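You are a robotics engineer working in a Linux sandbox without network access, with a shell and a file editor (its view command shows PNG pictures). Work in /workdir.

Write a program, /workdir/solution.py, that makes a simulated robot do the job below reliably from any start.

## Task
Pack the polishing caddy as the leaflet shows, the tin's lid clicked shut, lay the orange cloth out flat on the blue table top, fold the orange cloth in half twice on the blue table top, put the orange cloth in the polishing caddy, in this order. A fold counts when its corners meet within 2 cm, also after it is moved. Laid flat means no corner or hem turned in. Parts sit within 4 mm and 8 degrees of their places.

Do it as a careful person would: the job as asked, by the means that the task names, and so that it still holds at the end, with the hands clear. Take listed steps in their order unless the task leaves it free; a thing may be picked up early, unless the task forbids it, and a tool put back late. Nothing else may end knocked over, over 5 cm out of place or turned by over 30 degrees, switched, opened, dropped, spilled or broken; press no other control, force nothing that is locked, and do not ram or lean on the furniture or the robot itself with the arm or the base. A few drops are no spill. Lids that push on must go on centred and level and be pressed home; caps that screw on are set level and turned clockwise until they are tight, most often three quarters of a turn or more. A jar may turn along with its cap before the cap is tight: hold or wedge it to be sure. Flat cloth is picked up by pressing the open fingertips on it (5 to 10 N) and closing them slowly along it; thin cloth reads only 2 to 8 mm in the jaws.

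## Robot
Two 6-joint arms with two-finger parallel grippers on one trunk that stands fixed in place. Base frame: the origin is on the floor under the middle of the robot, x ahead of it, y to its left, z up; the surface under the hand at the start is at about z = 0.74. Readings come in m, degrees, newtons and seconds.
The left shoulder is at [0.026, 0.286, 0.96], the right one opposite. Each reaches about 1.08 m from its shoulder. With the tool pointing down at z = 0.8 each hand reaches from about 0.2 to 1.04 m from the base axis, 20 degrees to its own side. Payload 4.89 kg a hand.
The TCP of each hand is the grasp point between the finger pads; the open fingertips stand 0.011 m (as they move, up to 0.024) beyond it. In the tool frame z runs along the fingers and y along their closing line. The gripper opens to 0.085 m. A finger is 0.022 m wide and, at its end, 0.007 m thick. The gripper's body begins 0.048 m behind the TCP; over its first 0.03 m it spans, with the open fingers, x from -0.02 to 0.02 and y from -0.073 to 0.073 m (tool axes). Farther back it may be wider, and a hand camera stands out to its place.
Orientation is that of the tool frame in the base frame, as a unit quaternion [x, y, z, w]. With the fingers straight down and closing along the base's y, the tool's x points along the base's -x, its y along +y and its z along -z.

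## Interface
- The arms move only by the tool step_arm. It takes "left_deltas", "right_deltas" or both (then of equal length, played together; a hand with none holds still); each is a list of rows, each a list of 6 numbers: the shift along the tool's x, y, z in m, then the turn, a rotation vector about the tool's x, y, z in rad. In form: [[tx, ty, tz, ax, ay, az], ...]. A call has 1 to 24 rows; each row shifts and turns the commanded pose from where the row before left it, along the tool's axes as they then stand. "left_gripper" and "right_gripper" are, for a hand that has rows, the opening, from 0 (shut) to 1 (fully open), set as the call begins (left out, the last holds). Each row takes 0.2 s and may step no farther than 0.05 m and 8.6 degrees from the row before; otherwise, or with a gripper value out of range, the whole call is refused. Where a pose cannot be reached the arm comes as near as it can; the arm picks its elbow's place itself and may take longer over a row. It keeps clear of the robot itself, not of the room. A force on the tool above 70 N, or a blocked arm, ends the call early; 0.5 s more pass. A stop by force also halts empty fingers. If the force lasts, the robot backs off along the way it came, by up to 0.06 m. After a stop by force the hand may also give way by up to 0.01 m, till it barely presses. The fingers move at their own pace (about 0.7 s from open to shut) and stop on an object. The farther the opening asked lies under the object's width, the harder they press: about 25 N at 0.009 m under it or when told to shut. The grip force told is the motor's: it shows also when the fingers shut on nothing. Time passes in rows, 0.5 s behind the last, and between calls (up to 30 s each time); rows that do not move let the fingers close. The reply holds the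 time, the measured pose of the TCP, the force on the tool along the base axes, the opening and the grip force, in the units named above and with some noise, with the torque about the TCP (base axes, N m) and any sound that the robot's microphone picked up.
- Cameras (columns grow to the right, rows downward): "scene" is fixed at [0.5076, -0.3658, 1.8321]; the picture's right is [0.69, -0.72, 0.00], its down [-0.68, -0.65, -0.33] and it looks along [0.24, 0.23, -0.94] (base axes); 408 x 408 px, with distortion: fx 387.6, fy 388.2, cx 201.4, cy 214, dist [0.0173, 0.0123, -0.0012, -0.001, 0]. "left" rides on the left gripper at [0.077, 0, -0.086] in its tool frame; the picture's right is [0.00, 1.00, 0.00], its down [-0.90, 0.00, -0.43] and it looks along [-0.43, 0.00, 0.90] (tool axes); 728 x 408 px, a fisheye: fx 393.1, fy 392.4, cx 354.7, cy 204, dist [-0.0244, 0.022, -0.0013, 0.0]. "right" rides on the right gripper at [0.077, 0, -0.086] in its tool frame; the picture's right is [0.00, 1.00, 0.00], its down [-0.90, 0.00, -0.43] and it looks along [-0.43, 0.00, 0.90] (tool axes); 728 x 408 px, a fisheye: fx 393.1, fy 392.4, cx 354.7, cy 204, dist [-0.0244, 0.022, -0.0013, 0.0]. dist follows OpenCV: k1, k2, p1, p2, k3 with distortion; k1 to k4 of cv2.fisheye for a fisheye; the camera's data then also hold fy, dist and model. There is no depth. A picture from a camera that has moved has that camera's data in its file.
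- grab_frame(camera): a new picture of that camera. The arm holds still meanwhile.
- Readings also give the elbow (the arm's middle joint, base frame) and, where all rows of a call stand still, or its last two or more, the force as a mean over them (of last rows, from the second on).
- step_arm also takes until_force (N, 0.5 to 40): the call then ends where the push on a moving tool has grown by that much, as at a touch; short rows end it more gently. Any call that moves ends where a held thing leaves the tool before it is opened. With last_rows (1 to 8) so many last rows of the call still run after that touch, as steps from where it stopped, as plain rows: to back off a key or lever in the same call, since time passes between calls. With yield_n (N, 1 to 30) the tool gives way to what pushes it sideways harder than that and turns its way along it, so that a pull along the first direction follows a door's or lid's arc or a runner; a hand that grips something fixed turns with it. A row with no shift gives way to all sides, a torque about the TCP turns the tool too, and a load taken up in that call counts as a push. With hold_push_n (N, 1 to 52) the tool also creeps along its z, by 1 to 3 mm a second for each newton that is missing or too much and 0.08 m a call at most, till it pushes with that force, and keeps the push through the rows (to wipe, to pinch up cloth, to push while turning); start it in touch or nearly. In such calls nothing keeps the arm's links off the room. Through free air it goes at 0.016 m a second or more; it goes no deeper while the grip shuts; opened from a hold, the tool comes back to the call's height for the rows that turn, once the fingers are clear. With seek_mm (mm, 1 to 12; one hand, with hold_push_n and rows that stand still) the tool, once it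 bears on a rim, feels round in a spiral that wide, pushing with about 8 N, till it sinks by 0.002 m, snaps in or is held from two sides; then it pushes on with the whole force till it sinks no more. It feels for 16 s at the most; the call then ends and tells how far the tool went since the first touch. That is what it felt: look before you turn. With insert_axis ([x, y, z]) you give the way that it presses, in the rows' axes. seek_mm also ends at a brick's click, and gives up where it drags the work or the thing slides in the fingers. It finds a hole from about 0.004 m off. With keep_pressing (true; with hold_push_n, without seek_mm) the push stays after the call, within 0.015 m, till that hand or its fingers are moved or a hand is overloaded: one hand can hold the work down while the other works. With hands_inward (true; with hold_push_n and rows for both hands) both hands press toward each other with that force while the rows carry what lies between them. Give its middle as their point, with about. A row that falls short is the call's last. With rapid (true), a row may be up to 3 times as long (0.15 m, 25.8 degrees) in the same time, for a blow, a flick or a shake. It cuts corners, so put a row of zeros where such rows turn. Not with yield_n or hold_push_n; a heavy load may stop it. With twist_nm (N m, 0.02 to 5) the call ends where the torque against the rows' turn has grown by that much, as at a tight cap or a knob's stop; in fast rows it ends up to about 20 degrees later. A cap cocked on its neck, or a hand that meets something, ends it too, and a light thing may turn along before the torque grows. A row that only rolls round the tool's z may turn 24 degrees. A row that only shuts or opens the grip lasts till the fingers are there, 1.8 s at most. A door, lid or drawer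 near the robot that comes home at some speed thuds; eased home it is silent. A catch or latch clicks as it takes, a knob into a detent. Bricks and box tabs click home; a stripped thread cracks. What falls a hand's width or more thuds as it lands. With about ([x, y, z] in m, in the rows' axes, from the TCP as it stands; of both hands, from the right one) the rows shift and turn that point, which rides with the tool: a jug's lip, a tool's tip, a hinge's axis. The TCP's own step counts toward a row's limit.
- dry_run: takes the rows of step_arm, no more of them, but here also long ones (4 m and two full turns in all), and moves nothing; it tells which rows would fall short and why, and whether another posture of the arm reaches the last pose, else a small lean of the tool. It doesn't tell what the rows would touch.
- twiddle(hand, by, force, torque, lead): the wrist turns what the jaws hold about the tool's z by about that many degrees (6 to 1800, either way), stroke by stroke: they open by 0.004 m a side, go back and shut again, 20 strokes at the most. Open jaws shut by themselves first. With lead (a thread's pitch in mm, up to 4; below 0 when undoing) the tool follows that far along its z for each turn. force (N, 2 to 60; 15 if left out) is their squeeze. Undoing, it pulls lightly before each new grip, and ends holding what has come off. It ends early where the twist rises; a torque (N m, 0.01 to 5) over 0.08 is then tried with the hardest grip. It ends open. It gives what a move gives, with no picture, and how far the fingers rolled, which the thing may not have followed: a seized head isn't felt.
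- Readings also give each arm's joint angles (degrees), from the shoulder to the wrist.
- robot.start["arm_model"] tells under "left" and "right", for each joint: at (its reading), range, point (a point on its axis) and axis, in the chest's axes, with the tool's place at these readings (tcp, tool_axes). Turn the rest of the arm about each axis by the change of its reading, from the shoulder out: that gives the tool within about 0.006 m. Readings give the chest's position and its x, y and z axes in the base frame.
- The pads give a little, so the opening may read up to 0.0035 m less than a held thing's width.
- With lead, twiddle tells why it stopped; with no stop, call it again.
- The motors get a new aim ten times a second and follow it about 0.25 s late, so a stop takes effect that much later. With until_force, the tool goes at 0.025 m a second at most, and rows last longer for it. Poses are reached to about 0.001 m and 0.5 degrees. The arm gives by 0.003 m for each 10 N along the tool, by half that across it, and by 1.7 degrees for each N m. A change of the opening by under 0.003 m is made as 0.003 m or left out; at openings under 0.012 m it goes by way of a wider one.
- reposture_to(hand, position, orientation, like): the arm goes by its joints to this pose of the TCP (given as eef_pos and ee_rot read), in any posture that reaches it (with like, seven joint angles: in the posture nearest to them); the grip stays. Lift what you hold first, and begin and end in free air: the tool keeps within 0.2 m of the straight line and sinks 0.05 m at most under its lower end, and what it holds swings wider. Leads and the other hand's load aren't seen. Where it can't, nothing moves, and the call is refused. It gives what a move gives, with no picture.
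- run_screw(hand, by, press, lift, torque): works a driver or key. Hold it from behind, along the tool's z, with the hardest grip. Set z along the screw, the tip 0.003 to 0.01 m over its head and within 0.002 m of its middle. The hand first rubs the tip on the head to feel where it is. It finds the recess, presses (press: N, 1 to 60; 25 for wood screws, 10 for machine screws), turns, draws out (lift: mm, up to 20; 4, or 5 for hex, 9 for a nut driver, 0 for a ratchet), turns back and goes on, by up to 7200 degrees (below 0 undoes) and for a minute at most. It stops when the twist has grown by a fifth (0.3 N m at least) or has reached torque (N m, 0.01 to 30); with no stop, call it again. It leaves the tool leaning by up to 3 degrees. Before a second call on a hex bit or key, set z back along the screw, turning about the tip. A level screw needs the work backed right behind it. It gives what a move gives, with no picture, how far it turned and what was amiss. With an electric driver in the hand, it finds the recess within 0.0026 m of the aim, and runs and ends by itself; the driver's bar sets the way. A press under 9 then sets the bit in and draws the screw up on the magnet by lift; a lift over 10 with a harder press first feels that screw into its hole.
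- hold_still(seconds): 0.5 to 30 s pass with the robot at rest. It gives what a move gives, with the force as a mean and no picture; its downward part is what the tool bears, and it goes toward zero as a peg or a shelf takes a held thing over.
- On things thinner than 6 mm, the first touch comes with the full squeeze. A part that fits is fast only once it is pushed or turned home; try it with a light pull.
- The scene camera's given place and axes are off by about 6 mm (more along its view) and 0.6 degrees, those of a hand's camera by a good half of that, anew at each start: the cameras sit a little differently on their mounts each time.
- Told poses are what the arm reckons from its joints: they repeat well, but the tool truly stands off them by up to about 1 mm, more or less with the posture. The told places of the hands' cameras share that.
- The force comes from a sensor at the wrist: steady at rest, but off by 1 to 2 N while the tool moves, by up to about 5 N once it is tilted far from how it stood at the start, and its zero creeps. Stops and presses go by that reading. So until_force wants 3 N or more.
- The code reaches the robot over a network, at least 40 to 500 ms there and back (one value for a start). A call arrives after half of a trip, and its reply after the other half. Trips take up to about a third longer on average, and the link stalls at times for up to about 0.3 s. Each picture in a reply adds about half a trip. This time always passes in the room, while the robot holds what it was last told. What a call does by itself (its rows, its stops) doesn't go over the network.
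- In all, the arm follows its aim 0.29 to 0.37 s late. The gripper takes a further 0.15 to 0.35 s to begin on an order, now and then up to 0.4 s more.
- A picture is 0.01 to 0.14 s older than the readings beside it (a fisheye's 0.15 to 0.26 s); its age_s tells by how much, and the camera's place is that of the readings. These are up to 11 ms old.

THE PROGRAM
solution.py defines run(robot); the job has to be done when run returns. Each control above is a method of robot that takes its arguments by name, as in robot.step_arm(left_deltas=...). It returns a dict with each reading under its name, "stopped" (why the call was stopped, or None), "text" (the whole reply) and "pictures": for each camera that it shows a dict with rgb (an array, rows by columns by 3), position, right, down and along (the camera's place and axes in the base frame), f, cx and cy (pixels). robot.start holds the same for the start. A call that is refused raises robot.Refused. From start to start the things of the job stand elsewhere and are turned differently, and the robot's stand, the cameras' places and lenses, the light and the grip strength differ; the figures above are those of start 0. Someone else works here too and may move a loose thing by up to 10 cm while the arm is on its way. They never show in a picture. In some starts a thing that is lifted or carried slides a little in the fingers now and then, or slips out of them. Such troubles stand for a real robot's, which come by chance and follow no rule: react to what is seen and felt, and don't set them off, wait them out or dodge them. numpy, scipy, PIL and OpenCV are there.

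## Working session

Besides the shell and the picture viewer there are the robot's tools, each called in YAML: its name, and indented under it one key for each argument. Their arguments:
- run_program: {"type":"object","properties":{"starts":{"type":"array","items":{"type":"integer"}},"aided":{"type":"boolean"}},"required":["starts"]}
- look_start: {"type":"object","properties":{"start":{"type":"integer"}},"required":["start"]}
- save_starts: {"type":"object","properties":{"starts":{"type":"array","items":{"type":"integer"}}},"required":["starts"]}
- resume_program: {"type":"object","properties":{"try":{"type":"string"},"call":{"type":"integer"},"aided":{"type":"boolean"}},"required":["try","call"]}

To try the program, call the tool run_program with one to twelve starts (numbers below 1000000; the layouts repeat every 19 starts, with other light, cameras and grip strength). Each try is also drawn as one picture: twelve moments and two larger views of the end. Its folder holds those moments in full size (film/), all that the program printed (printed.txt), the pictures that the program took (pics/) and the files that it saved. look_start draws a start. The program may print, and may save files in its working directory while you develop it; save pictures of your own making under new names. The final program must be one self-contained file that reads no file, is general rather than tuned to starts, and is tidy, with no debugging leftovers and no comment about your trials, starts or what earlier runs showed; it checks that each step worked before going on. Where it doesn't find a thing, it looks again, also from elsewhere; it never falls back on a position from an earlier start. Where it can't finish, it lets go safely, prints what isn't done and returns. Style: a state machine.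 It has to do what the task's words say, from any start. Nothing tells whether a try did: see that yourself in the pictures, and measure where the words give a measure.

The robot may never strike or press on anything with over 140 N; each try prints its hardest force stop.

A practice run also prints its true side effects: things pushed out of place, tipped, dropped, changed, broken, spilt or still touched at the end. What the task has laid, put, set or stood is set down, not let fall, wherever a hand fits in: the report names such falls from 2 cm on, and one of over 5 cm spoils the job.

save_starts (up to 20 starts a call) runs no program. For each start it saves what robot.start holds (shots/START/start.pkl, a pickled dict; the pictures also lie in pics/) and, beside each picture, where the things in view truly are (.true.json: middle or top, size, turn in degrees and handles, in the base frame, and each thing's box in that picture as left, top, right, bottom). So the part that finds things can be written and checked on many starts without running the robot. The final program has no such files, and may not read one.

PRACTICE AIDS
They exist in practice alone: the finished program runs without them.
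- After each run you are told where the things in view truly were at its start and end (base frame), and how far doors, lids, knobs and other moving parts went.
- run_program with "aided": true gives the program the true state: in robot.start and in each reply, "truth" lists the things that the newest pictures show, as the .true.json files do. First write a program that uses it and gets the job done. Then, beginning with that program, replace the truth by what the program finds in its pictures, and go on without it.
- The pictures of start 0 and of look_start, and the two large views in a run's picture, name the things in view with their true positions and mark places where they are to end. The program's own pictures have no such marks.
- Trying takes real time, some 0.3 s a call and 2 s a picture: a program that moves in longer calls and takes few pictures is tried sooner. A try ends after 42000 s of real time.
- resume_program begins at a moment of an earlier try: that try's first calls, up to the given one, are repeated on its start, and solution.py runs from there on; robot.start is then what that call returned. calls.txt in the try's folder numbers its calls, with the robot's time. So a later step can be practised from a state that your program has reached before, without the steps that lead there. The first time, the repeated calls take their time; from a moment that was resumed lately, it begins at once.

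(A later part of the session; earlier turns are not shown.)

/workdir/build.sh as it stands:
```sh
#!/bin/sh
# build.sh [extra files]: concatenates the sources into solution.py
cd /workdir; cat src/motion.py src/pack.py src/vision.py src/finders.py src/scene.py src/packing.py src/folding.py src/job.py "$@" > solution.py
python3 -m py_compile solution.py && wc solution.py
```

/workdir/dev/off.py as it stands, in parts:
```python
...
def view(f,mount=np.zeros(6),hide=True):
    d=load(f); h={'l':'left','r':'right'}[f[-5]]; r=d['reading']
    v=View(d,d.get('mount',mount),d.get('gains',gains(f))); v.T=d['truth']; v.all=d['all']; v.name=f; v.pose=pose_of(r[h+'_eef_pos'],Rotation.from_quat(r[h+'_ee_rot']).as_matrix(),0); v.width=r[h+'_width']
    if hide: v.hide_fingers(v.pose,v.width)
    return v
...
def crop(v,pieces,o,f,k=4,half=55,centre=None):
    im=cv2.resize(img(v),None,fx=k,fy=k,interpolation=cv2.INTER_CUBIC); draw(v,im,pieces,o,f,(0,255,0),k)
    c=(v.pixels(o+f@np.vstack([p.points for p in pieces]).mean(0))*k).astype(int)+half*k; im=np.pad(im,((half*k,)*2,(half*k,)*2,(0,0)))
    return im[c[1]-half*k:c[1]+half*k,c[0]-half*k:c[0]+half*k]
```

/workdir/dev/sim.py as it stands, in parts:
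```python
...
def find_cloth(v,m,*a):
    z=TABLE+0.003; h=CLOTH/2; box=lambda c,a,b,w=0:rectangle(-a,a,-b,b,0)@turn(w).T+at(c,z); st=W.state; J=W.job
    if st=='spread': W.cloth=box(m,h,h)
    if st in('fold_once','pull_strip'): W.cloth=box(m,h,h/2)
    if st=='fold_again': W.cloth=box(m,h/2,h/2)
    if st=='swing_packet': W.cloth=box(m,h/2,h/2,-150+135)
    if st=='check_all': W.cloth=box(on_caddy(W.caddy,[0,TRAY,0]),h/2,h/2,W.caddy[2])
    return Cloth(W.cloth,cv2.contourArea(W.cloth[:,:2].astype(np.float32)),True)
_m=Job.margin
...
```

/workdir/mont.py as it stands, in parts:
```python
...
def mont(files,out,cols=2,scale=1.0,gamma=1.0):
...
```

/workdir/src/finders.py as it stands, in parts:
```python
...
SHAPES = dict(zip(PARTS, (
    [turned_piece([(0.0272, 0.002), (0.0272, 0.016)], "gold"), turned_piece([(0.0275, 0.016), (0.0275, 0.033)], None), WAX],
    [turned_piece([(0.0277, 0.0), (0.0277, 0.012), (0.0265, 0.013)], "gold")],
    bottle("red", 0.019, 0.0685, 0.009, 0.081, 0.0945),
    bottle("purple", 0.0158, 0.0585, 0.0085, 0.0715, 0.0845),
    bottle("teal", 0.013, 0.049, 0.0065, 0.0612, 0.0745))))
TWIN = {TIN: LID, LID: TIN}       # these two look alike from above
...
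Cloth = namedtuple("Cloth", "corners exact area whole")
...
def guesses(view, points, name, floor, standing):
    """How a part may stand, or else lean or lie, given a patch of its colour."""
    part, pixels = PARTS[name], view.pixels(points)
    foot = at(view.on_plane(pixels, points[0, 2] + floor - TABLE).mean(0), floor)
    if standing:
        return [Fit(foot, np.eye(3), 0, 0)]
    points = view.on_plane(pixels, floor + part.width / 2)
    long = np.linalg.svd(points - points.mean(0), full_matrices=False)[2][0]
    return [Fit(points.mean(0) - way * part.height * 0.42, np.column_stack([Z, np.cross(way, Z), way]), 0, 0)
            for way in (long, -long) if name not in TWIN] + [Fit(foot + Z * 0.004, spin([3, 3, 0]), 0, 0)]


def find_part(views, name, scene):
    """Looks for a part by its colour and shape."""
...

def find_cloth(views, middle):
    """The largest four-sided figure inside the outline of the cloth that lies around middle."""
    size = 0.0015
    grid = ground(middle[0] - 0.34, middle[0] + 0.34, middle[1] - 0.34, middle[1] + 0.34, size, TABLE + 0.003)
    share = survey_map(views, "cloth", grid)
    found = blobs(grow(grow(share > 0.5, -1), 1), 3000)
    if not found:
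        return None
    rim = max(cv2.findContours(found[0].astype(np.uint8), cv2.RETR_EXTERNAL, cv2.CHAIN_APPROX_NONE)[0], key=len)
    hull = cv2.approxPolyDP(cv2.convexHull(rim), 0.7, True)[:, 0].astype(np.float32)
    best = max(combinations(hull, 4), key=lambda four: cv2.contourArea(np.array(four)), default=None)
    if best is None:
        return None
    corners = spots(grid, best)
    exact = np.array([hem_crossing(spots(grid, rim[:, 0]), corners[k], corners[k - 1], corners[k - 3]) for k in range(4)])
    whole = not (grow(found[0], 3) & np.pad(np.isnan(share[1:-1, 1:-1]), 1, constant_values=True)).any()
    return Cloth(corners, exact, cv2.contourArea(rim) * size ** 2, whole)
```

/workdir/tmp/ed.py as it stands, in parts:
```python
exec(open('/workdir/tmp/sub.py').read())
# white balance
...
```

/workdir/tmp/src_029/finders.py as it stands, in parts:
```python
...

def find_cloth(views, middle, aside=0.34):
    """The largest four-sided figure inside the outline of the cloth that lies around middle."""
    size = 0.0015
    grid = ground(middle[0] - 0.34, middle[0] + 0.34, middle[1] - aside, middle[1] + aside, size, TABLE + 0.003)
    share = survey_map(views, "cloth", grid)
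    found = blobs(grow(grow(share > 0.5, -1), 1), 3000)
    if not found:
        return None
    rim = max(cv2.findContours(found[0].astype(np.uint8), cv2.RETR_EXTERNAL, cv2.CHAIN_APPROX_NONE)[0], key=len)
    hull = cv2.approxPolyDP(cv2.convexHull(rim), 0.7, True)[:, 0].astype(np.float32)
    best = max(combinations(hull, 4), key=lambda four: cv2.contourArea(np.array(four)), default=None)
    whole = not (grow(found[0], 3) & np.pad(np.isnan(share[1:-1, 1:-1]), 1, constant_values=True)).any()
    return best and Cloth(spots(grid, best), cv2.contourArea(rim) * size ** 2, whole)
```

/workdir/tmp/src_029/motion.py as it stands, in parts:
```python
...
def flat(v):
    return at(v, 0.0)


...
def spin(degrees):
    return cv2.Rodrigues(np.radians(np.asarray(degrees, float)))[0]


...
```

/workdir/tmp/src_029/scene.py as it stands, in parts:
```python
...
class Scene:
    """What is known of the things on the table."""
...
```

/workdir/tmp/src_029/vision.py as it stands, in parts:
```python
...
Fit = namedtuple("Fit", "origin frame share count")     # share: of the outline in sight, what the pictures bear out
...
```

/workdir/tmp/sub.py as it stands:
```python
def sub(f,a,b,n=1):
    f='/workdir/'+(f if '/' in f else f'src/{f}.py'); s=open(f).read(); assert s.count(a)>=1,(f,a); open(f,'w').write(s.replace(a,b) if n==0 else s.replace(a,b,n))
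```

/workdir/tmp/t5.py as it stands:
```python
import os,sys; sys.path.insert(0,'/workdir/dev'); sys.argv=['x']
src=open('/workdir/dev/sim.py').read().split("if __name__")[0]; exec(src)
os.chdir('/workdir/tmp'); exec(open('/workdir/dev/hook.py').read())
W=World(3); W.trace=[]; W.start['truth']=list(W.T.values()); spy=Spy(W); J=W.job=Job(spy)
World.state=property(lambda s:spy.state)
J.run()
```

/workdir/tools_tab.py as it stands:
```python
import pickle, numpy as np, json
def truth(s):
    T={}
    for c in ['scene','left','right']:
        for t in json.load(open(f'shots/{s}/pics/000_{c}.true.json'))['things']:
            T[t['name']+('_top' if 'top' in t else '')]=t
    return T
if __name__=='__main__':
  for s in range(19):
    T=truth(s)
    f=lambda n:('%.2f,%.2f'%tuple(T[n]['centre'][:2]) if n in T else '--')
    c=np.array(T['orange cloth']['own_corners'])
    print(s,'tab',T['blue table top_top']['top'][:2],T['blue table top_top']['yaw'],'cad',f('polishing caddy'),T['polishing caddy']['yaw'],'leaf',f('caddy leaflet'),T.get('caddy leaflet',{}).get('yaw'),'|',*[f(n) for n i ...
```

```bash
cd /workdir && python3 - <<'E'
exec(open('/workdir/tmp/sub.py').read())
sub('finders','def find_cloth(views, middle):','def find_cloth(views, middle, aside=0.34):')
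sub('finders','''middle[1] - 0.34, middle[1] + 0.34''','''middle[1] - aside, middle[1] + aside''')
E
sed -i 's/return Cloth(W.cloth,cv2/return Cloth(W.cloth,W.cloth,cv2/' dev/sim.py
grep -nE '^==|TROUBLE|polish bottle|left the tool|heard' runs/029_start64/log.txt | cut -c1-200 | sed -n 1,200p | awk '/polish/{f=1} f' | sed -n 12,90p
```

```text
163:#102 t149.2 press_lid 6 {'hold_push_n': 48} r [0.7204, -0.3483, 0.8047] F[-9.2, 0.2, 46.9] w0.0 heard: snap
169:== check_seat wax tin lid call 104
176:== fetch  call 106
181:   . update_part polish bottle True [0.654, 0.2261, 0.74] 1.0 0.92 False
189:    polish bottle [0.654, 0.225, 0.788] tilt 0 err [-0.0, 1.1, 0.0] off seat 
192:== insert polish bottle call 116
195:MISCHIEF drop polish bottle
199:!! TROUBLE Trouble('slipped')
201:    polish bottle [0.65, -0.06, 0.76] tilt 91 err [45.6, -22.7, 128.7] off seat [-65.5, 229.3, -32.0]
202:== recover  call 121
213:== survey  call 127
230:   . update_part polish bottle True [0.6848, -0.0249, 0.7612] -0.01 0.84 False
236:    polish bottle [0.641, -0.04, 0.76] tilt 91 err [-1.7, -0.2, 0.7] off seat 
244:== fetch  call 152
249:   . update_part polish bottle True [0.6839, -0.0259, 0.7596] 0.067 0.99 False
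257:    polish bottle [0.641, -0.04, 0.76] tilt 91 err [-2.5, -1.4, 2.8] off seat 
260:== set_down polish bottle call 162
270:    polish bottle [0.599, -0.242, 0.788] tilt 0 err [-0.8, -3.2, 0.0] off seat 
272:== fetch  call 169
278:   . update_part polish bottle True [0.5989, -0.2414, 0.74] 1.0 0.89 False
286:    polish bottle [0.599, -0.242, 0.788] tilt 0 err [-0.1, 0.7, 0.0] off seat 
289:== insert polish bottle call 180
290:#181 t266.6 carry 8 {} r [0.7169, -0.2889, 0.8608] F[0.5, -1.1, 0.8] w0.0264 stopped in row 8 (right hand): the held thing left the tool; the commanded pose is now the measured one
291:!! TROUBLE Trouble('stopped in row 8 (right hand): the held thing left the tool; the commanded pose is now the measured one')
293:    polish bottle [0.71, -0.288, 0.808] tilt 15 err [6.4, -1.3, 42.6] off seat [-5.5, 1.3, 16.0]
294:== recover  call 181
304:== survey  call 186
321:   . update_part polish bottle False
324:!! TROUBLE Trouble('not in sight: polish bottle')
334:== recover  call 211
344:== survey  call 216
361:   . update_part polish bottle False
364:!! TROUBLE Trouble('not in sight: polish bottle')
374:== recover  call 241
384:== survey  call 246
401:   . update_part polish bottle False
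404:!! TROUBLE Trouble('not in sight: polish bottle')
414:== recover  call 271
424:== survey  call 276
441:   . update_part polish bottle False
444:!! TROUBLE Trouble('not in sight: polish bottle')
454:== recover  call 301
464:== survey  call 306
481:   . update_part polish bottle False
484:!! TROUBLE Trouble('not in sight: polish bottle')
494:== recover  call 331
504:== survey  call 336
521:   . update_part polish bottle True [0.6981, -0.2915, 0.7602] 0.627 0.77 False
527:    polish bottle [0.737, -0.289, 0.785] tilt 57 err [-1.7, 1.4, 5.3] off seat 
535:== fetch  call 361
540:   . update_part polish bottle True [0.698, -0.2907, 0.764] 0.563 0.89 False
548:    polish bottle [0.737, -0.287, 0.785] tilt 57 err [0.4, 0.4, 6.0] off seat 
551:== set_down polish bottle call 371
561:    polish bottle [0.597, -0.298, 0.788] tilt 0 err [-3.5, -1.9, 0.0] off seat 
563:== fetch  call 378
568:   . update_part polish bottle True [0.5963, -0.2972, 0.74] 1.0 0.84 False
576:    polish bottle [0.597, -0.297, 0.788] tilt 0 err [-0.8, -0.0, 0.0] off seat 
579:== insert polish bottle call 388
580:#389 t511.3 carry 8 {} r [0.6766, -0.2922, 0.8595] F[0.4, -0.7, 0.0] w0.0264 stopped in row 7 (right hand): the held thing left the tool; the commanded pose is now the measured one
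581:!! TROUBLE Trouble('stopped in row 7 (right hand): the held thing left the tool; the commanded pose is now the measured one')
583:    polish bottle [0.612, -0.296, 0.788] tilt 0 err [64.3, 4.1, 62.0] off seat [-103.5, -6.7, -4.0]
584:== recover  call 389
594:== survey  call 394
611:   . update_part polish bottle True [0.6122, -0.2959, 0.74] 1.0 0.86 False
617:    polish bottle [0.612, -0.296, 0.788] tilt 0 err [0.2, 0.1, 0.0] off seat 
625:== fetch  call 419
630:   . update_part polish bottle True [0.612, -0.2958, 0.74] 1.0 0.85 False
638:    polish bottle [0.612, -0.296, 0.788] tilt 0 err [-0.2, 1.0, -0.0] off seat 
641:== insert polish bottle call 429
654:    polish bottle [0.715, -0.289, 0.792] tilt 0 err [-0.4, 0.4, 0.3] off seat [-0.5, 0.3, 0.0]
656:== check_seat polish bottle call 437
659:   . update_part polish bottle True [0.7147, -0.2891, 0.744] 1.0 0.83 True
661:    polish bottle [0.715, -0.289, 0.792] tilt 0 err [-0.3, -0.1, -0.0] off seat [-0.5, 0.3, 0.0]
663:== fetch  call 439
679:== insert tire shine bottle call 449
693:== check_seat tire shine bottle call 456
700:== fetch  call 458
717:== set_down glass cleaner bottle call 469
729:== fetch  call 476
```

```bash
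cd /workdir && sed -n 630,670p runs/029_start58/log.txt | cut -c1-200
```

```text
== check_all  call 347
#348 t637.6 hop 2 {} r [0.6184, -0.5005, 0.93] F[-1.3, 1.4, 0.1] w0.0218
#349 t640.1 hop 4 {'right_gripper': 1.0} r [0.6612, -0.3747, 0.9932] F[0.4, -0.3, 0.3] w0.085
#351 pic p59_check_all_r
   . update_caddy True [0.6997, -0.3749, 5.0547]
#352 t644.7 hop 9 {'right_gripper': 1.0} r [0.6859, -0.4109, 0.9936] F[0.7, 0.4, 0.4] w0.085
#354 pic p60_check_all_r
   . update_caddy True [0.6993, -0.3753, 4.9786]
#355 t651.3 hop 18 {'right_gripper': 1.0} r [0.6852, -0.3384, 0.9936] F[0.7, -0.2, 0.2] w0.085
#357 pic p61_check_all_r
   . update_caddy True [0.6998, -0.3757, 4.8476]
   caddy [0.6998, -0.3757, 4.8476] err [0.8, 0.3] -0.1524
    wax tin [0.62, -0.278, 0.761] tilt 0 err [1.1, 1.6, 0.0] off seat [-0.1, -1.0, 0.0]
    wax tin lid [0.62, -0.278, 0.775] tilt 0 err [1.1, 1.6, -1.0] off seat [-0.1, -1.0, 1.0]
    polish bottle [0.68, -0.273, 0.792] tilt 0 err [0.9, 1.6, 0.0] off seat [0.2, -1.2, 0.0]
    tire shine bottle [0.73, -0.268, 0.787] tilt 0 err [1.7, 0.9, 0.0] off seat [-0.6, -0.7, 0.0]
    glass cleaner bottle [0.77, -0.272, 0.784] tilt 19 err [7.1, 8.8, -2.0] off seat [-6.0, -8.6, 2.0]
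   seen [[819, -459], [793, -329], [633, -350], [648, -516]] area 0.0287 edge 0.4601 shape 2
   err [[9.8, -8.2], [10.3, 4.3], [2.8, 2.3], [1.8, -0.2]]
   CLOTH own [[646, -488, 766], [656, -501, 745], [646, -516, 745], [733, -361, 760]] open 0.28 top 0.777 gap 178
   -> fetch cpu 0.5
== fetch  call 357
   caddy [0.6998, -0.3757, 4.8476] err [0.8, 0.3] -0.1524
    glass cleaner bottle [0.77, -0.272, 0.784] tilt 19 err [7.1, 8.8, -2.0] off seat 
   plan 3.5915 right [0.8175, 0.0, 0.7922, 15.0, 0.0, 0.0] [0.7763, -0.2632, 0.7962, 0.0, -0.0, -0.0] insert
   -> check_seat cpu 0.0
== check_seat glass cleaner bottle call 357
#359 pic p62_check_seat_r
   . update_caddy True [0.6997, -0.3756, 4.7868]
   . update_part glass cleaner bottle True [0.7766, -0.2642, 0.7562] 0.946 0.92 False
#360 t657.7 hop 9 {'right_gripper': 1.0} r [0.7131, -0.3186, 0.954] F[0.2, -0.5, 0.2] w0.085
#362 pic p63_check_seat_r
   . update_caddy True [0.6988, -0.3754, 4.8458]
   . update_part glass cleaner bottle True [0.7766, -0.2642, 0.7563] 0.936 0.88 False
#363 t662.0 hop 8 {'right_gripper': 1.0} r [0.7238, -0.3402, 0.9543] F[-0.1, -0.1, -0.6] w0.085
#365 pic p64_check_seat_r
   . update_caddy True [0.6994, -0.3755, 4.9109]
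   . update_part glass cleaner bottle True [0.7751, -0.2655, 0.7604] 0.93 0.95 False
!! TROUBLE Trouble('the glass cleaner bottle is not in its place')
   caddy [0.6994, -0.3755, 4.9109] err [0.4, 0.5] -0.0891
    glass cleaner bottle [0.77, -0.272, 0.784] tilt 19 err [-3.4, -4.6, 11.7] off seat [-6.0, -8.6, 2.0]
```

```bash
cd /workdir && python3 - <<'E'
exec(open('/workdir/tmp/sub.py').read())
sub('finders','''    return [Fit(points.mean(0) - way * part.height * 0.42, np.column_stack([Z, np.cross(way, Z), way]), 0, 0)
            for way in (long, -long) if name not in TWIN] + [Fit(foot + Z * 0.004, spin([3, 3, 0]), 0, 0)]''',
'''    frames = [spin(np.cross(way, Z) * rise) @ np.column_stack([Z, np.cross(way, Z), way])
              for rise, way in product((0, 35), (long, -long)) if name not in TWIN]
    leaning_over = [Fit(points.mean(0) - flat(frame[:, 2]) * part.height * 0.42, frame, 0, 0) for frame in frames]
    return leaning_over + [Fit(foot + Z * 0.004, spin([3, 3, 0]), 0, 0)]''')
E
cat > tmp/f1.py <<'E'
exec(open('/workdir/dev/off.py').read())
exec(open('/workdir/src/scene.py').read())
fs=sorted(glob.glob('runs/029_start64/p*_survey_?.png'),key=lambda f:int(re.search(r'/p(\d+)',f).group(1)))
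for k in range(0,len(fs),10):
    vs=[view(f) for f in fs[k:k+10]]; vs=vs[0::2]+vs[1::2]; A=vs[-1].all; T=A['polish bottle']; K=A['polishing caddy']
    S=Scene(); S.edge=.51; S.caddy=np.array([*K['centre'][:2],K['yaw']]); S.cloth=find_cloth(vs,[.7,0],.66)
    t=time.time(); f=find_part(vs,'polish bottle',S)
    print(fs[k][-22:],T['centre'],T['tilt'],'->',round(f.share,2),f.count,(f.origin+f.frame[:,2]*.048-T['centre'])*1000,round(np.degrees(np.arccos(f.frame[2,2]))),round(time.time()-t,1))
    if k==20: mont([crop(v,SHAPES['polish bottle'],f.origin,f.frame,3,50,) for v in vs[5:]],'tmp/m.png',5)
E
python3 tmp/f1.py
```

```text
art64/p00_survey_l.png [0.654, 0.226, 0.788] 0 -> 0.9 410 [-0.88  1.2  -5.39] 0 0.5
art64/p26_survey_l.png [0.641, -0.04, 0.76] 91 -> 0.84 386 [-1.74 -0.18  0.74] 91 0.6
art64/p41_survey_l.png [0.737, -0.289, 0.785] 57 -> 0.79 320 [-0.49  0.34  2.14] 56 0.7
art64/p51_survey_l.png [0.737, -0.289, 0.785] 57 -> 0.83 314 [-0.99  0.45  3.02] 56 0.9
art64/p61_survey_l.png [0.737, -0.289, 0.785] 57 -> 0.8 335 [-0.36  0.96  3.22] 56 0.8
art64/p71_survey_l.png [0.737, -0.289, 0.785] 57 -> 0.76 320 [0.04 1.02 1.9 ] 57 0.9
art64/p81_survey_l.png [0.737, -0.289, 0.785] 57 -> 0.78 316 [-0.46  0.53  1.61] 56 1.1
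art64/p91_survey_l.png [0.737, -0.289, 0.785] 57 -> 0.84 318 [-0.98  0.53  3.16] 56 0.9
rt64/p106_survey_l.png [0.612, -0.296, 0.788] 0 -> 0.86 407 [0.18 0.13 0.  ] 0 0.1
```

```bash
cd /workdir && ./build.sh dev/hook.py && python3 tmp/t5.py 2>&1 | tail -3; python3 dev/sim.py 0 3 2>&1 | tail -4
```

```text
 1834 11448 93749 solution.py
The job is done.
0 edge 0.51 t 410 pics 42 (np.float64(0.016), 'fetch', 'right') [] fetchR10 insert(1.6s) fetchR30 fetchR0 fetchL0 set_do fetchR0 insert(1.7s) fetchR0 fetch inspec spread fold_o pull_s fold_a swing_ take_p carry_ -81 -8 -63 -2 20 -81 -8 -63 -2 20 lay_pa[90,-182,40]
3 edge 0.36 t 401 pics 42 (np.float64(0.013), 'fetch', 'right') [] fetchR0 fetchL0 set_do fetchR0 fetchR0 insert(1.2s) fetchR0 fetchR10 fetch inspec spread fold_o pull_s fold_a swing_ take_p carry_ 7 7 lay_pa[-90,-93,40]
```

run_program:
  starts: [69,70,71,72,74,75,76,77,78,79,80,81]
  aided: true

```text
start 69: the program ran to its end; ended at 503 s after 304 calls; force stops 0; side effects: none; picture: runs/030_start69/film.png
truly, at the start (base frame, m): polishing caddy middle [0.69, -0.299, 0.755], turned -76.0 degrees; wax tin middle [0.715, 0.409, 0.757], turned 61.0 degrees; polish bottle middle [0.701, 0.301, 0.788], turned 92.0 degrees; tire shine bottle middle [0.624, 0.32, 0.783], turned 17.0 degrees; glass cleaner bottle middle [0.58, 0.41, 0.778], turned -56.0 degrees; wax tin lid middle [0.528, 0.316, 0.746], turned 9.0 degrees; orange cloth middle [0.632, 0.081, 0.743], its own corners [[0.487, 0.182, 0.741], [0.536, -0.122, 0.747], [0.606, 0.172, 0.742], [0.791, 0.225, 0.741]], 64% lying open; blue table top top [0.81, 0.03, 0.74], turned -90.0 degrees; polishing caddy top [0.657, -0.307, 0.744], turned -76.0 degrees
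truly, at the end (base frame, m): polishing caddy middle [0.691, -0.299, 0.755], turned -76.0 degrees; wax tin middle [0.777, -0.205, 0.761], turned 27.0 degrees; polish bottle middle [0.789, -0.264, 0.792], turned 47.0 degrees; tire shine bottle middle [0.803, -0.312, 0.787], turned 63.0 degrees; glass cleaner bottle middle [0.814, -0.358, 0.782], turned -11.0 degrees; wax tin lid middle [0.777, -0.205, 0.775], turned 9.0 degrees; orange cloth middle [0.655, -0.308, 0.753], its own corners [[0.603, -0.394, 0.749], [0.607, -0.403, 0.747], [0.605, -0.404, 0.745], [0.614, -0.402, 0.745]], 24% lying open; blue table top top [0.81, 0.03, 0.74], turned -90.0 degrees; polishing caddy top [0.658, -0.307, 0.744], turned -76.0 degrees
set_down failed: stopped in row 6 (left hand): the held thing left the tool; the commanded pose is now the measured one
The job is done.

start 70: the program ran to its end; ended at 696 s after 410 calls; force stops 0; side effects: none; picture: runs/030_start70/film.png
truly, at the start (base frame, m): polishing caddy middle [0.762, -0.334, 0.755], turned -9.0 degrees; wax tin middle [0.588, 0.237, 0.757], turned 126.0 degrees; polish bottle middle [0.523, 0.318, 0.788], turned -29.0 degrees; tire shine bottle middle [0.583, 0.318, 0.783], turned 179.0 degrees; glass cleaner bottle middle [0.834, 0.385, 0.778], turned -22.0 degrees; wax tin lid middle [0.768, 0.252, 0.746], turned 103.0 degrees; orange cloth middle [0.683, 0.058, 0.743], its own corners [[0.535, 0.156, 0.741], [0.59, -0.147, 0.747], [0.655, 0.147, 0.742], [0.838, 0.206, 0.741]], 64% lying open; blue table top top [0.86, -0.02, 0.74], turned -90.0 degrees; polishing caddy top [0.757, -0.368, 0.744], turned -9.0 degrees
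truly, at the end (base frame, m): polishing caddy middle [0.763, -0.334, 0.755], turned -9.0 degrees; wax tin middle [0.712, -0.219, 0.761], turned 109.0 degrees; polish bottle middle [0.77, -0.229, 0.792], turned -29.0 degrees; tire shine bottle middle [0.819, -0.237, 0.787], turned 105.0 degrees; glass cleaner bottle middle [0.865, -0.244, 0.782], turned -53.0 degrees; wax tin lid middle [0.712, -0.219, 0.775], turned 118.0 degrees; orange cloth middle [0.54, 0.086, 0.751], its own corners [[0.516, -0.081, 0.755], [0.523, 0.001, 0.741], [0.614, 0.209, 0.744], [0.634, 0.201, 0.75]], 36% lying open; blue table top top [0.86, -0.02, 0.74], turned -90.0 degrees; polishing caddy top [0.757, -0.368, 0.744], turned -9.0 degrees
insert failed: stopped in row 5 (right hand): the held thing left the tool; the commanded pose is now the measured one
set_down failed: stopped in row 9 (left hand): the held thing left the tool; the commanded pose is now the measured one
spread failed: the fingers did not get the cloth
Not done: the cloth is not laid flat; the cloth is not folded twice; the cloth does not lie folded in the caddy.

start 71: the program ran to its end; ended at 566 s after 279 calls; force stops 0; side effects: none; picture: runs/030_start71/film.png
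truly, at the start (base frame, m): polishing caddy middle [0.635, -0.522, 0.755], turned -17.0 degrees; wax tin middle [0.928, 0.146, 0.757], turned -17.0 degrees; polish bottle middle [0.833, 0.165, 0.788], turned -128.0 degrees; tire shine bottle middle [0.808, 0.301, 0.783], turned 19.0 degrees; glass cleaner bottle middle [0.501, 0.132, 0.778], turned -75.0 degrees; wax tin lid middle [0.624, 0.15, 0.746], turned 179.0 degrees; orange cloth middle [0.637, -0.061, 0.743], its own corners [[0.5, 0.052, 0.741], [0.524, -0.255, 0.747], [0.619, 0.031, 0.742], [0.807, 0.07, 0.741]], 63% lying open; blue table top top [0.86, -0.12, 0.74], turned -90.0 degrees; polishing caddy top [0.625, -0.555, 0.744], turned -17.0 degrees
truly, at the end (base frame, m): polishing caddy middle [0.635, -0.522, 0.755], turned -17.0 degrees; wax tin middle [0.599, -0.401, 0.761], turned 14.0 degrees; polish bottle middle [0.655, -0.42, 0.792], turned -144.0 degrees; tire shine bottle middle [0.704, -0.434, 0.787], turned -11.0 degrees; glass cleaner bottle middle [0.748, -0.446, 0.782], turned -105.0 degrees; wax tin lid middle [0.599, -0.401, 0.775], turned -167.0 degrees; orange cloth middle [0.61, -0.547, 0.752], its own corners [[0.573, -0.458, 0.75], [0.559, -0.456, 0.745], [0.574, -0.454, 0.747], [0.575, -0.459, 0.745]], 26% lying open; blue table top top [0.86, -0.12, 0.74], turned -90.0 degrees; polishing caddy top [0.625, -0.555, 0.744], turned -17.0 degrees
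The job is done.

start 72: the program ran to its end; ended at 503 s after 308 calls; force stops 0; side effects: none; picture: runs/030_start72/film.png
truly, at the start (base frame, m): polishing caddy middle [0.714, -0.299, 0.755], turned -33.0 degrees; wax tin middle [0.68, 0.371, 0.757], turned -176.0 degrees; polish bottle middle [0.56, 0.315, 0.788], turned 171.0 degrees; tire shine bottle middle [0.588, 0.258, 0.783], turned -162.0 degrees; glass cleaner bottle middle [0.602, 0.377, 0.778], turned 162.0 degrees; wax tin lid middle [0.748, 0.492, 0.746], turned 10.0 degrees; orange cloth middle [0.682, 0.105, 0.743], its own corners [[0.541, 0.211, 0.741], [0.579, -0.094, 0.747], [0.66, 0.196, 0.742], [0.846, 0.244, 0.741]], 64% lying open; blue table top top [0.81, 0.03, 0.74], turned -90.0 degrees; polishing caddy top [0.695, -0.328, 0.744], turned -33.0 degrees
truly, at the end (base frame, m): polishing caddy middle [0.714, -0.298, 0.755], turned -34.0 degrees; wax tin middle [0.715, -0.172, 0.761], turned -145.0 degrees; polish bottle middle [0.764, -0.205, 0.792], turned 66.0 degrees; tire shine bottle middle [0.807, -0.234, 0.787], turned 169.0 degrees; glass cleaner bottle middle [0.845, -0.259, 0.782], turned -167.0 degrees; wax tin lid middle [0.715, -0.172, 0.775], turned 25.0 degrees; orange cloth middle [0.694, -0.327, 0.754], its own corners [[0.717, -0.422, 0.75], [0.719, -0.425, 0.748], [0.72, -0.428, 0.746], [0.724, -0.419, 0.745]], 24% lying open; blue table top top [0.81, 0.03, 0.74], turned -90.0 degrees; polishing caddy top [0.695, -0.326, 0.744], turned -34.0 degrees
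The job is done.

start 74: the program ran to its end; ended at 454 s after 261 calls; force stops 0; side effects: none; picture: runs/030_start74/film.png
truly, at the start (base frame, m): polishing caddy middle [0.699, -0.494, 0.755], turned 166.0 degrees; wax tin middle [0.484, 0.134, 0.757], turned -130.0 degrees; polish bottle middle [0.674, 0.169, 0.788], turned 68.0 degrees; tire shine bottle middle [0.613, 0.214, 0.783], turned -73.0 degrees; glass cleaner bottle middle [0.533, 0.36, 0.778], turned -32.0 degrees; wax tin lid middle [0.886, 0.215, 0.746], turned 127.0 degrees; orange cloth middle [0.671, -0.03, 0.743], its own corners [[0.524, 0.069, 0.741], [0.577, -0.234, 0.747], [0.644, 0.06, 0.742], [0.828, 0.117, 0.741]], 64% lying open; blue table top top [0.81, -0.07, 0.74], turned -90.0 degrees; polishing caddy top [0.707, -0.46, 0.744], turned 166.0 degrees
truly, at the end (base frame, m): polishing caddy middle [0.699, -0.493, 0.755], turned 166.0 degrees; wax tin middle [0.744, -0.61, 0.761], turned -71.0 degrees; polish bottle middle [0.685, -0.596, 0.792], turned 68.0 degrees; tire shine bottle middle [0.635, -0.586, 0.787], turned -83.0 degrees; glass cleaner bottle middle [0.59, -0.575, 0.782], turned -51.0 degrees; wax tin lid middle [0.744, -0.61, 0.775], turned 172.0 degrees; orange cloth middle [0.702, -0.462, 0.755], its own corners [[0.644, -0.384, 0.748], [0.647, -0.381, 0.747], [0.649, -0.375, 0.745], [0.645, -0.383, 0.745]], 24% lying open; blue table top top [0.81, -0.07, 0.74], turned -90.0 degrees; polishing caddy top [0.707, -0.46, 0.744], turned 166.0 degrees
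The job is done.

start 75: the program ran to its end; ended at 553 s after 287 calls; force stops 0; side effects: none; picture: runs/030_start75/film.png
truly, at the start (base frame, m): polishing caddy middle [0.67, -0.4, 0.755], turned -25.0 degrees; wax tin middle [0.701, 0.393, 0.757], turned -87.0 degrees; polish bottle middle [0.714, 0.212, 0.788], turned 151.0 degrees; tire shine bottle middle [0.928, 0.167, 0.783], turned 119.0 degrees; glass cleaner bottle middle [0.861, 0.141, 0.778], turned 24.0 degrees; wax tin lid middle [0.64, 0.299, 0.746], turned -39.0 degrees; orange cloth middle [0.632, -0.019, 0.743], its own corners [[0.487, 0.082, 0.741], [0.536, -0.221, 0.747], [0.606, 0.072, 0.742], [0.791, 0.126, 0.741]], 64% lying open; blue table top top [0.81, -0.07, 0.74], turned -90.0 degrees; polishing caddy top [0.656, -0.431, 0.744], turned -25.0 degrees
truly, at the end (base frame, m): polishing caddy middle [0.67, -0.406, 0.755], turned -24.0 degrees; wax tin middle [0.65, -0.281, 0.761], turned -72.0 degrees; polish bottle middle [0.704, -0.307, 0.792], turned 139.0 degrees; tire shine bottle middle [0.75, -0.326, 0.787], turned 102.0 degrees; glass cleaner bottle middle [0.792, -0.346, 0.782], turned 127.0 degrees; wax tin lid middle [0.65, -0.281, 0.775], turned 6.0 degrees; orange cloth middle [0.642, -0.422, 0.756], its own corners [[0.687, -0.53, 0.751], [0.689, -0.532, 0.749], [0.695, -0.535, 0.748], [0.619, -0.464, 0.745]], 28% lying open; blue table top top [0.81, -0.07, 0.74], turned -90.0 degrees; polishing caddy top [0.656, -0.437, 0.744], turned -24.0 degrees
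Not done: the cloth does not lie folded in the caddy.

start 76: the program ran to its end; ended at 657 s after 360 calls; force stops 0; side effects: none; picture: runs/030_start76/film.png
truly, at the start (base frame, m): polishing caddy middle [0.774, -0.425, 0.755], turned 73.0 degrees; wax tin middle [0.716, 0.205, 0.757], turned 72.0 degrees; polish bottle middle [0.591, 0.156, 0.788], turned 44.0 degrees; tire shine bottle middle [0.856, 0.299, 0.783], turned 56.0 degrees; glass cleaner bottle middle [0.691, 0.088, 0.778], turned -173.0 degrees; wax tin lid middle [0.939, 0.093, 0.746], turned -137.0 degrees; orange cloth middle [0.732, -0.069, 0.743], its own corners [[0.587, 0.032, 0.741], [0.636, -0.271, 0.747], [0.706, 0.022, 0.742], [0.891, 0.076, 0.741]], 64% lying open; blue table top top [0.91, -0.12, 0.74], turned -90.0 degrees; polishing caddy top [0.807, -0.435, 0.744], turned 73.0 degrees
truly, at the end (base frame, m): polishing caddy middle [0.775, -0.425, 0.755], turned 73.0 degrees; wax tin middle [0.655, -0.461, 0.761], turned 73.0 degrees; polish bottle middle [0.671, -0.403, 0.792], turned 74.0 degrees; tire shine bottle middle [0.686, -0.355, 0.787], turned 81.0 degrees; glass cleaner bottle middle [0.699, -0.311, 0.782], turned -158.0 degrees; wax tin lid middle [0.655, -0.461, 0.775], turned -152.0 degrees; orange cloth middle [0.606, 0.117, 0.745], its own corners [[0.641, 0.313, 0.759], [0.763, 0.085, 0.755], [0.592, -0.075, 0.741], [0.642, 0.189, 0.743]], 61% lying open; blue table top top [0.91, -0.12, 0.74], turned -90.0 degrees; polishing caddy top [0.807, -0.435, 0.744], turned 73.0 degrees
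carry_packet failed: an arm could not reach a pose
Not done: the cloth is not laid flat; the cloth is not folded twice; the cloth does not lie folded in the caddy.

start 77: the program ran to its end; ended at 470 s after 279 calls; force stops 0; side effects: none; picture: runs/030_start77/film.png
truly, at the start (base frame, m): polishing caddy middle [0.699, -0.376, 0.755], turned 5.0 degrees; wax tin middle [0.526, 0.289, 0.757], turned -88.0 degrees; polish bottle middle [0.538, 0.153, 0.788], turned -120.0 degrees; tire shine bottle middle [0.725, 0.394, 0.783], turned -28.0 degrees; glass cleaner bottle middle [0.89, 0.328, 0.778], turned 91.0 degrees; wax tin lid middle [0.708, 0.239, 0.746], turned -127.0 degrees; orange cloth middle [0.615, -0.025, 0.743], its own corners [[0.468, 0.075, 0.741], [0.521, -0.228, 0.747], [0.588, 0.065, 0.742], [0.772, 0.122, 0.741]], 64% lying open; blue table top top [0.86, -0.07, 0.74], turned -90.0 degrees; polishing caddy top [0.702, -0.41, 0.744], turned 5.0 degrees; caddy leaflet middle [1.004, -0.389, 0.873], turned -108.0 degrees
truly, at the end (base frame, m): polishing caddy middle [0.699, -0.376, 0.755], turned 5.0 degrees; wax tin middle [0.621, -0.279, 0.761], turned -28.0 degrees; polish bottle middle [0.679, -0.272, 0.792], turned -120.0 degrees; tire shine bottle middle [0.731, -0.267, 0.787], turned -57.0 degrees; glass cleaner bottle middle [0.777, -0.264, 0.782], turned 61.0 degrees; wax tin lid middle [0.621, -0.279, 0.775], turned 143.0 degrees; orange cloth middle [0.69, -0.416, 0.75], its own corners [[0.623, -0.348, 0.75], [0.618, -0.345, 0.748], [0.62, -0.338, 0.747], [0.622, -0.34, 0.745]], 27% lying open; blue table top top [0.86, -0.07, 0.74], turned -90.0 degrees; polishing caddy top [0.702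, -0.41, 0.744], turned 5.0 degrees
The job is done.

start 78: the program ran to its end; ended at 458 s after 266 calls; force stops 0; side effects: none; picture: runs/030_start78/film.png
truly, at the start (base frame, m): polishing caddy middle [0.623, -0.321, 0.755], turned 49.0 degrees; wax tin middle [0.487, 0.24, 0.757], turned -153.0 degrees; polish bottle middle [0.779, 0.235, 0.788], turned -23.0 degrees; tire shine bottle middle [0.774, 0.176, 0.783], turned 100.0 degrees; glass cleaner bottle middle [0.606, 0.449, 0.778], turned 156.0 degrees; wax tin lid middle [0.381, 0.307, 0.746], turned 125.0 degrees; orange cloth middle [0.532, 0.081, 0.743], its own corners [[0.387, 0.182, 0.741], [0.436, -0.122, 0.747], [0.506, 0.172, 0.742], [0.691, 0.225, 0.741]], 64% lying open; blue table top top [0.71, 0.03, 0.74], turned -90.0 degrees; polishing caddy top [0.649, -0.343, 0.744], turned 49.0 degrees
truly, at the end (base frame, m): polishing caddy middle [0.623, -0.321, 0.755], turned 49.0 degrees; wax tin middle [0.5, -0.305, 0.761], turned 162.0 degrees; polish bottle middle [0.537, -0.259, 0.792], turned -53.0 degrees; tire shine bottle middle [0.571, -0.221, 0.787], turned -5.0 degrees; glass cleaner bottle middle [0.603, -0.186, 0.782], turned -144.0 degrees; wax tin lid middle [0.5, -0.305, 0.775], turned 80.0 degrees; orange cloth middle [0.649, -0.345, 0.753], its own corners [[0.556, -0.363, 0.75], [0.554, -0.371, 0.748], [0.547, -0.363, 0.747], [0.554, -0.361, 0.745]], 25% lying open; blue table top top [0.71, 0.03, 0.74], turned -90.0 degrees; polishing caddy top [0.649, -0.343, 0.744], turned 49.0 degrees
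The job is done.

start 79: the program ran to its end; ended at 470 s after 260 calls; force stops 0; side effects: none; picture: runs/030_start79/film.png
truly, at the start (base frame, m): polishing caddy middle [0.593, -0.405, 0.755], turned -18.0 degrees; wax tin middle [0.592, 0.236, 0.757], turned -125.0 degrees; polish bottle middle [0.66, 0.149, 0.788], turned 153.0 degrees; tire shine bottle middle [0.724, 0.156, 0.783], turned -27.0 degrees; glass cleaner bottle middle [0.583, 0.358, 0.778], turned -3.0 degrees; wax tin lid middle [0.749, 0.343, 0.746], turned 26.0 degrees; orange cloth middle [0.582, -0.019, 0.743], its own corners [[0.437, 0.082, 0.741], [0.486, -0.221, 0.747], [0.556, 0.072, 0.742], [0.741, 0.126, 0.741]], 64% lying open; blue table top top [0.76, -0.07, 0.74], turned -90.0 degrees; polishing caddy top [0.582, -0.437, 0.744], turned -18.0 degrees; caddy leaflet middle [0.902, -0.336, 0.873], turned -86.0 degrees
truly, at the end (base frame, m): polishing caddy middle [0.593, -0.404, 0.755], turned -18.0 degrees; wax tin middle [0.56, -0.281, 0.761], turned -63.0 degrees; polish bottle middle [0.617, -0.301, 0.792], turned 138.0 degrees; tire shine bottle middle [0.664, -0.317, 0.787], turned -41.0 degrees; glass cleaner bottle middle [0.709, -0.331, 0.782], turned -63.0 degrees; wax tin lid middle [0.56, -0.281, 0.775], turned 57.0 degrees; orange cloth middle [0.583, -0.439, 0.754], its own corners [[0.631, -0.525, 0.749], [0.636, -0.525, 0.748], [0.636, -0.528, 0.746], [0.64, -0.518, 0.745]], 23% lying open; blue table top top [0.76, -0.07, 0.74], turned -90.0 degrees; polishing caddy top [0.582, -0.436, 0.744], turned -18.0 degrees; caddy leaflet middle [0.902, -0.336, 0.873], turned -86.0 degrees
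The job is done.

start 80: the program ran to its end; ended at 521 s after 287 calls; force stops 0; side effects: none; picture: runs/030_start80/film.png
truly, at the start (base frame, m): polishing caddy middle [0.63, -0.284, 0.755], turned 142.0 degrees; wax tin middle [0.527, 0.323, 0.757], turned -117.0 degrees; polish bottle middle [0.567, 0.542, 0.788], turned -83.0 degrees; tire shine bottle middle [0.745, 0.13, 0.783], turned -78.0 degrees; glass cleaner bottle middle [0.505, 0.425, 0.778], turned -67.0 degrees; wax tin lid middle [0.742, 0.356, 0.746], turned -139.0 degrees; orange cloth middle [0.488, 0.151, 0.743], its own corners [[0.342, 0.252, 0.741], [0.392, -0.051, 0.747], [0.462, 0.242, 0.742], [0.647, 0.297, 0.741]], 64% lying open; blue table top top [0.71, 0.08, 0.74], turned -90.0 degrees; polishing caddy top [0.651, -0.257, 0.744], turned 142.0 degrees; caddy leaflet middle [0.961, -0.083, 0.873], turned -83.0 degrees
truly, at the end (base frame, m): polishing caddy middle [0.631, -0.283, 0.755], turned 142.0 degrees; wax tin middle [0.622, -0.407, 0.761], turned -101.0 degrees; polish bottle middle [0.575, -0.372, 0.792], turned -128.0 degrees; tire shine bottle middle [0.534, -0.341, 0.787], turned -93.0 degrees; glass cleaner bottle middle [0.498, -0.314, 0.782], turned -143.0 degrees; wax tin lid middle [0.622, -0.407, 0.775], turned -123.0 degrees; orange cloth middle [0.644, -0.246, 0.753], its own corners [[0.627, -0.148, 0.749], [0.627, -0.146, 0.747], [0.633, -0.147, 0.747], [0.636, -0.152, 0.745]], 25% lying open; blue table top top [0.71, 0.08, 0.74], turned -90.0 degrees; polishing caddy top [0.651, -0.257, 0.744], turned 142.0 degrees
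The job is done.

start 81: the program ran to its end; ended at 457 s after 265 calls; force stops 0; side effects: none; picture: runs/030_start81/film.png
truly, at the start (base frame, m): polishing caddy middle [0.564, -0.453, 0.755], turned 170.0 degrees; wax tin middle [0.753, 0.336, 0.757], turned 64.0 degrees; polish bottle middle [0.592, 0.206, 0.788], turned -119.0 degrees; tire shine bottle middle [0.58, 0.375, 0.783], turned 3.0 degrees; glass cleaner bottle middle [0.614, 0.323, 0.778], turned -44.0 degrees; wax tin lid middle [0.416, 0.161, 0.746], turned -5.0 degrees; orange cloth middle [0.522, -0.012, 0.743], its own corners [[0.38, 0.095, 0.741], [0.417, -0.21, 0.747], [0.5, 0.08, 0.742], [0.686, 0.126, 0.741]], 64% lying open; blue table top top [0.76, -0.07, 0.74], turned -90.0 degrees; polishing caddy top [0.57, -0.419, 0.744], turned 170.0 degrees; caddy leaflet middle [0.857, -0.388, 0.873], turned -82.0 degrees
truly, at the end (base frame, m): polishing caddy middle [0.564, -0.453, 0.755], turned 170.0 degrees; wax tin middle [0.615, -0.567, 0.761], turned 95.0 degrees; polish bottle middle [0.556, -0.558, 0.792], turned -119.0 degrees; tire shine bottle middle [0.505, -0.549, 0.787], turned -71.0 degrees; glass cleaner bottle middle [0.462, -0.542, 0.782], turned -72.0 degrees; wax tin lid middle [0.615, -0.567, 0.775], turned 10.0 degrees; orange cloth middle [0.565, -0.416, 0.754], its own corners [[0.509, -0.337, 0.75], [0.502, -0.338, 0.748], [0.502, -0.335, 0.746], [0.504, -0.344, 0.745]], 23% lying open; blue table top top [0.76, -0.07, 0.74], turned -90.0 degrees; polishing caddy top [0.57, -0.419, 0.744], turned 170.0 degrees; caddy leaflet middle [0.857, -0.388, 0.873], turned -82.0 degrees
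The job is done.
```

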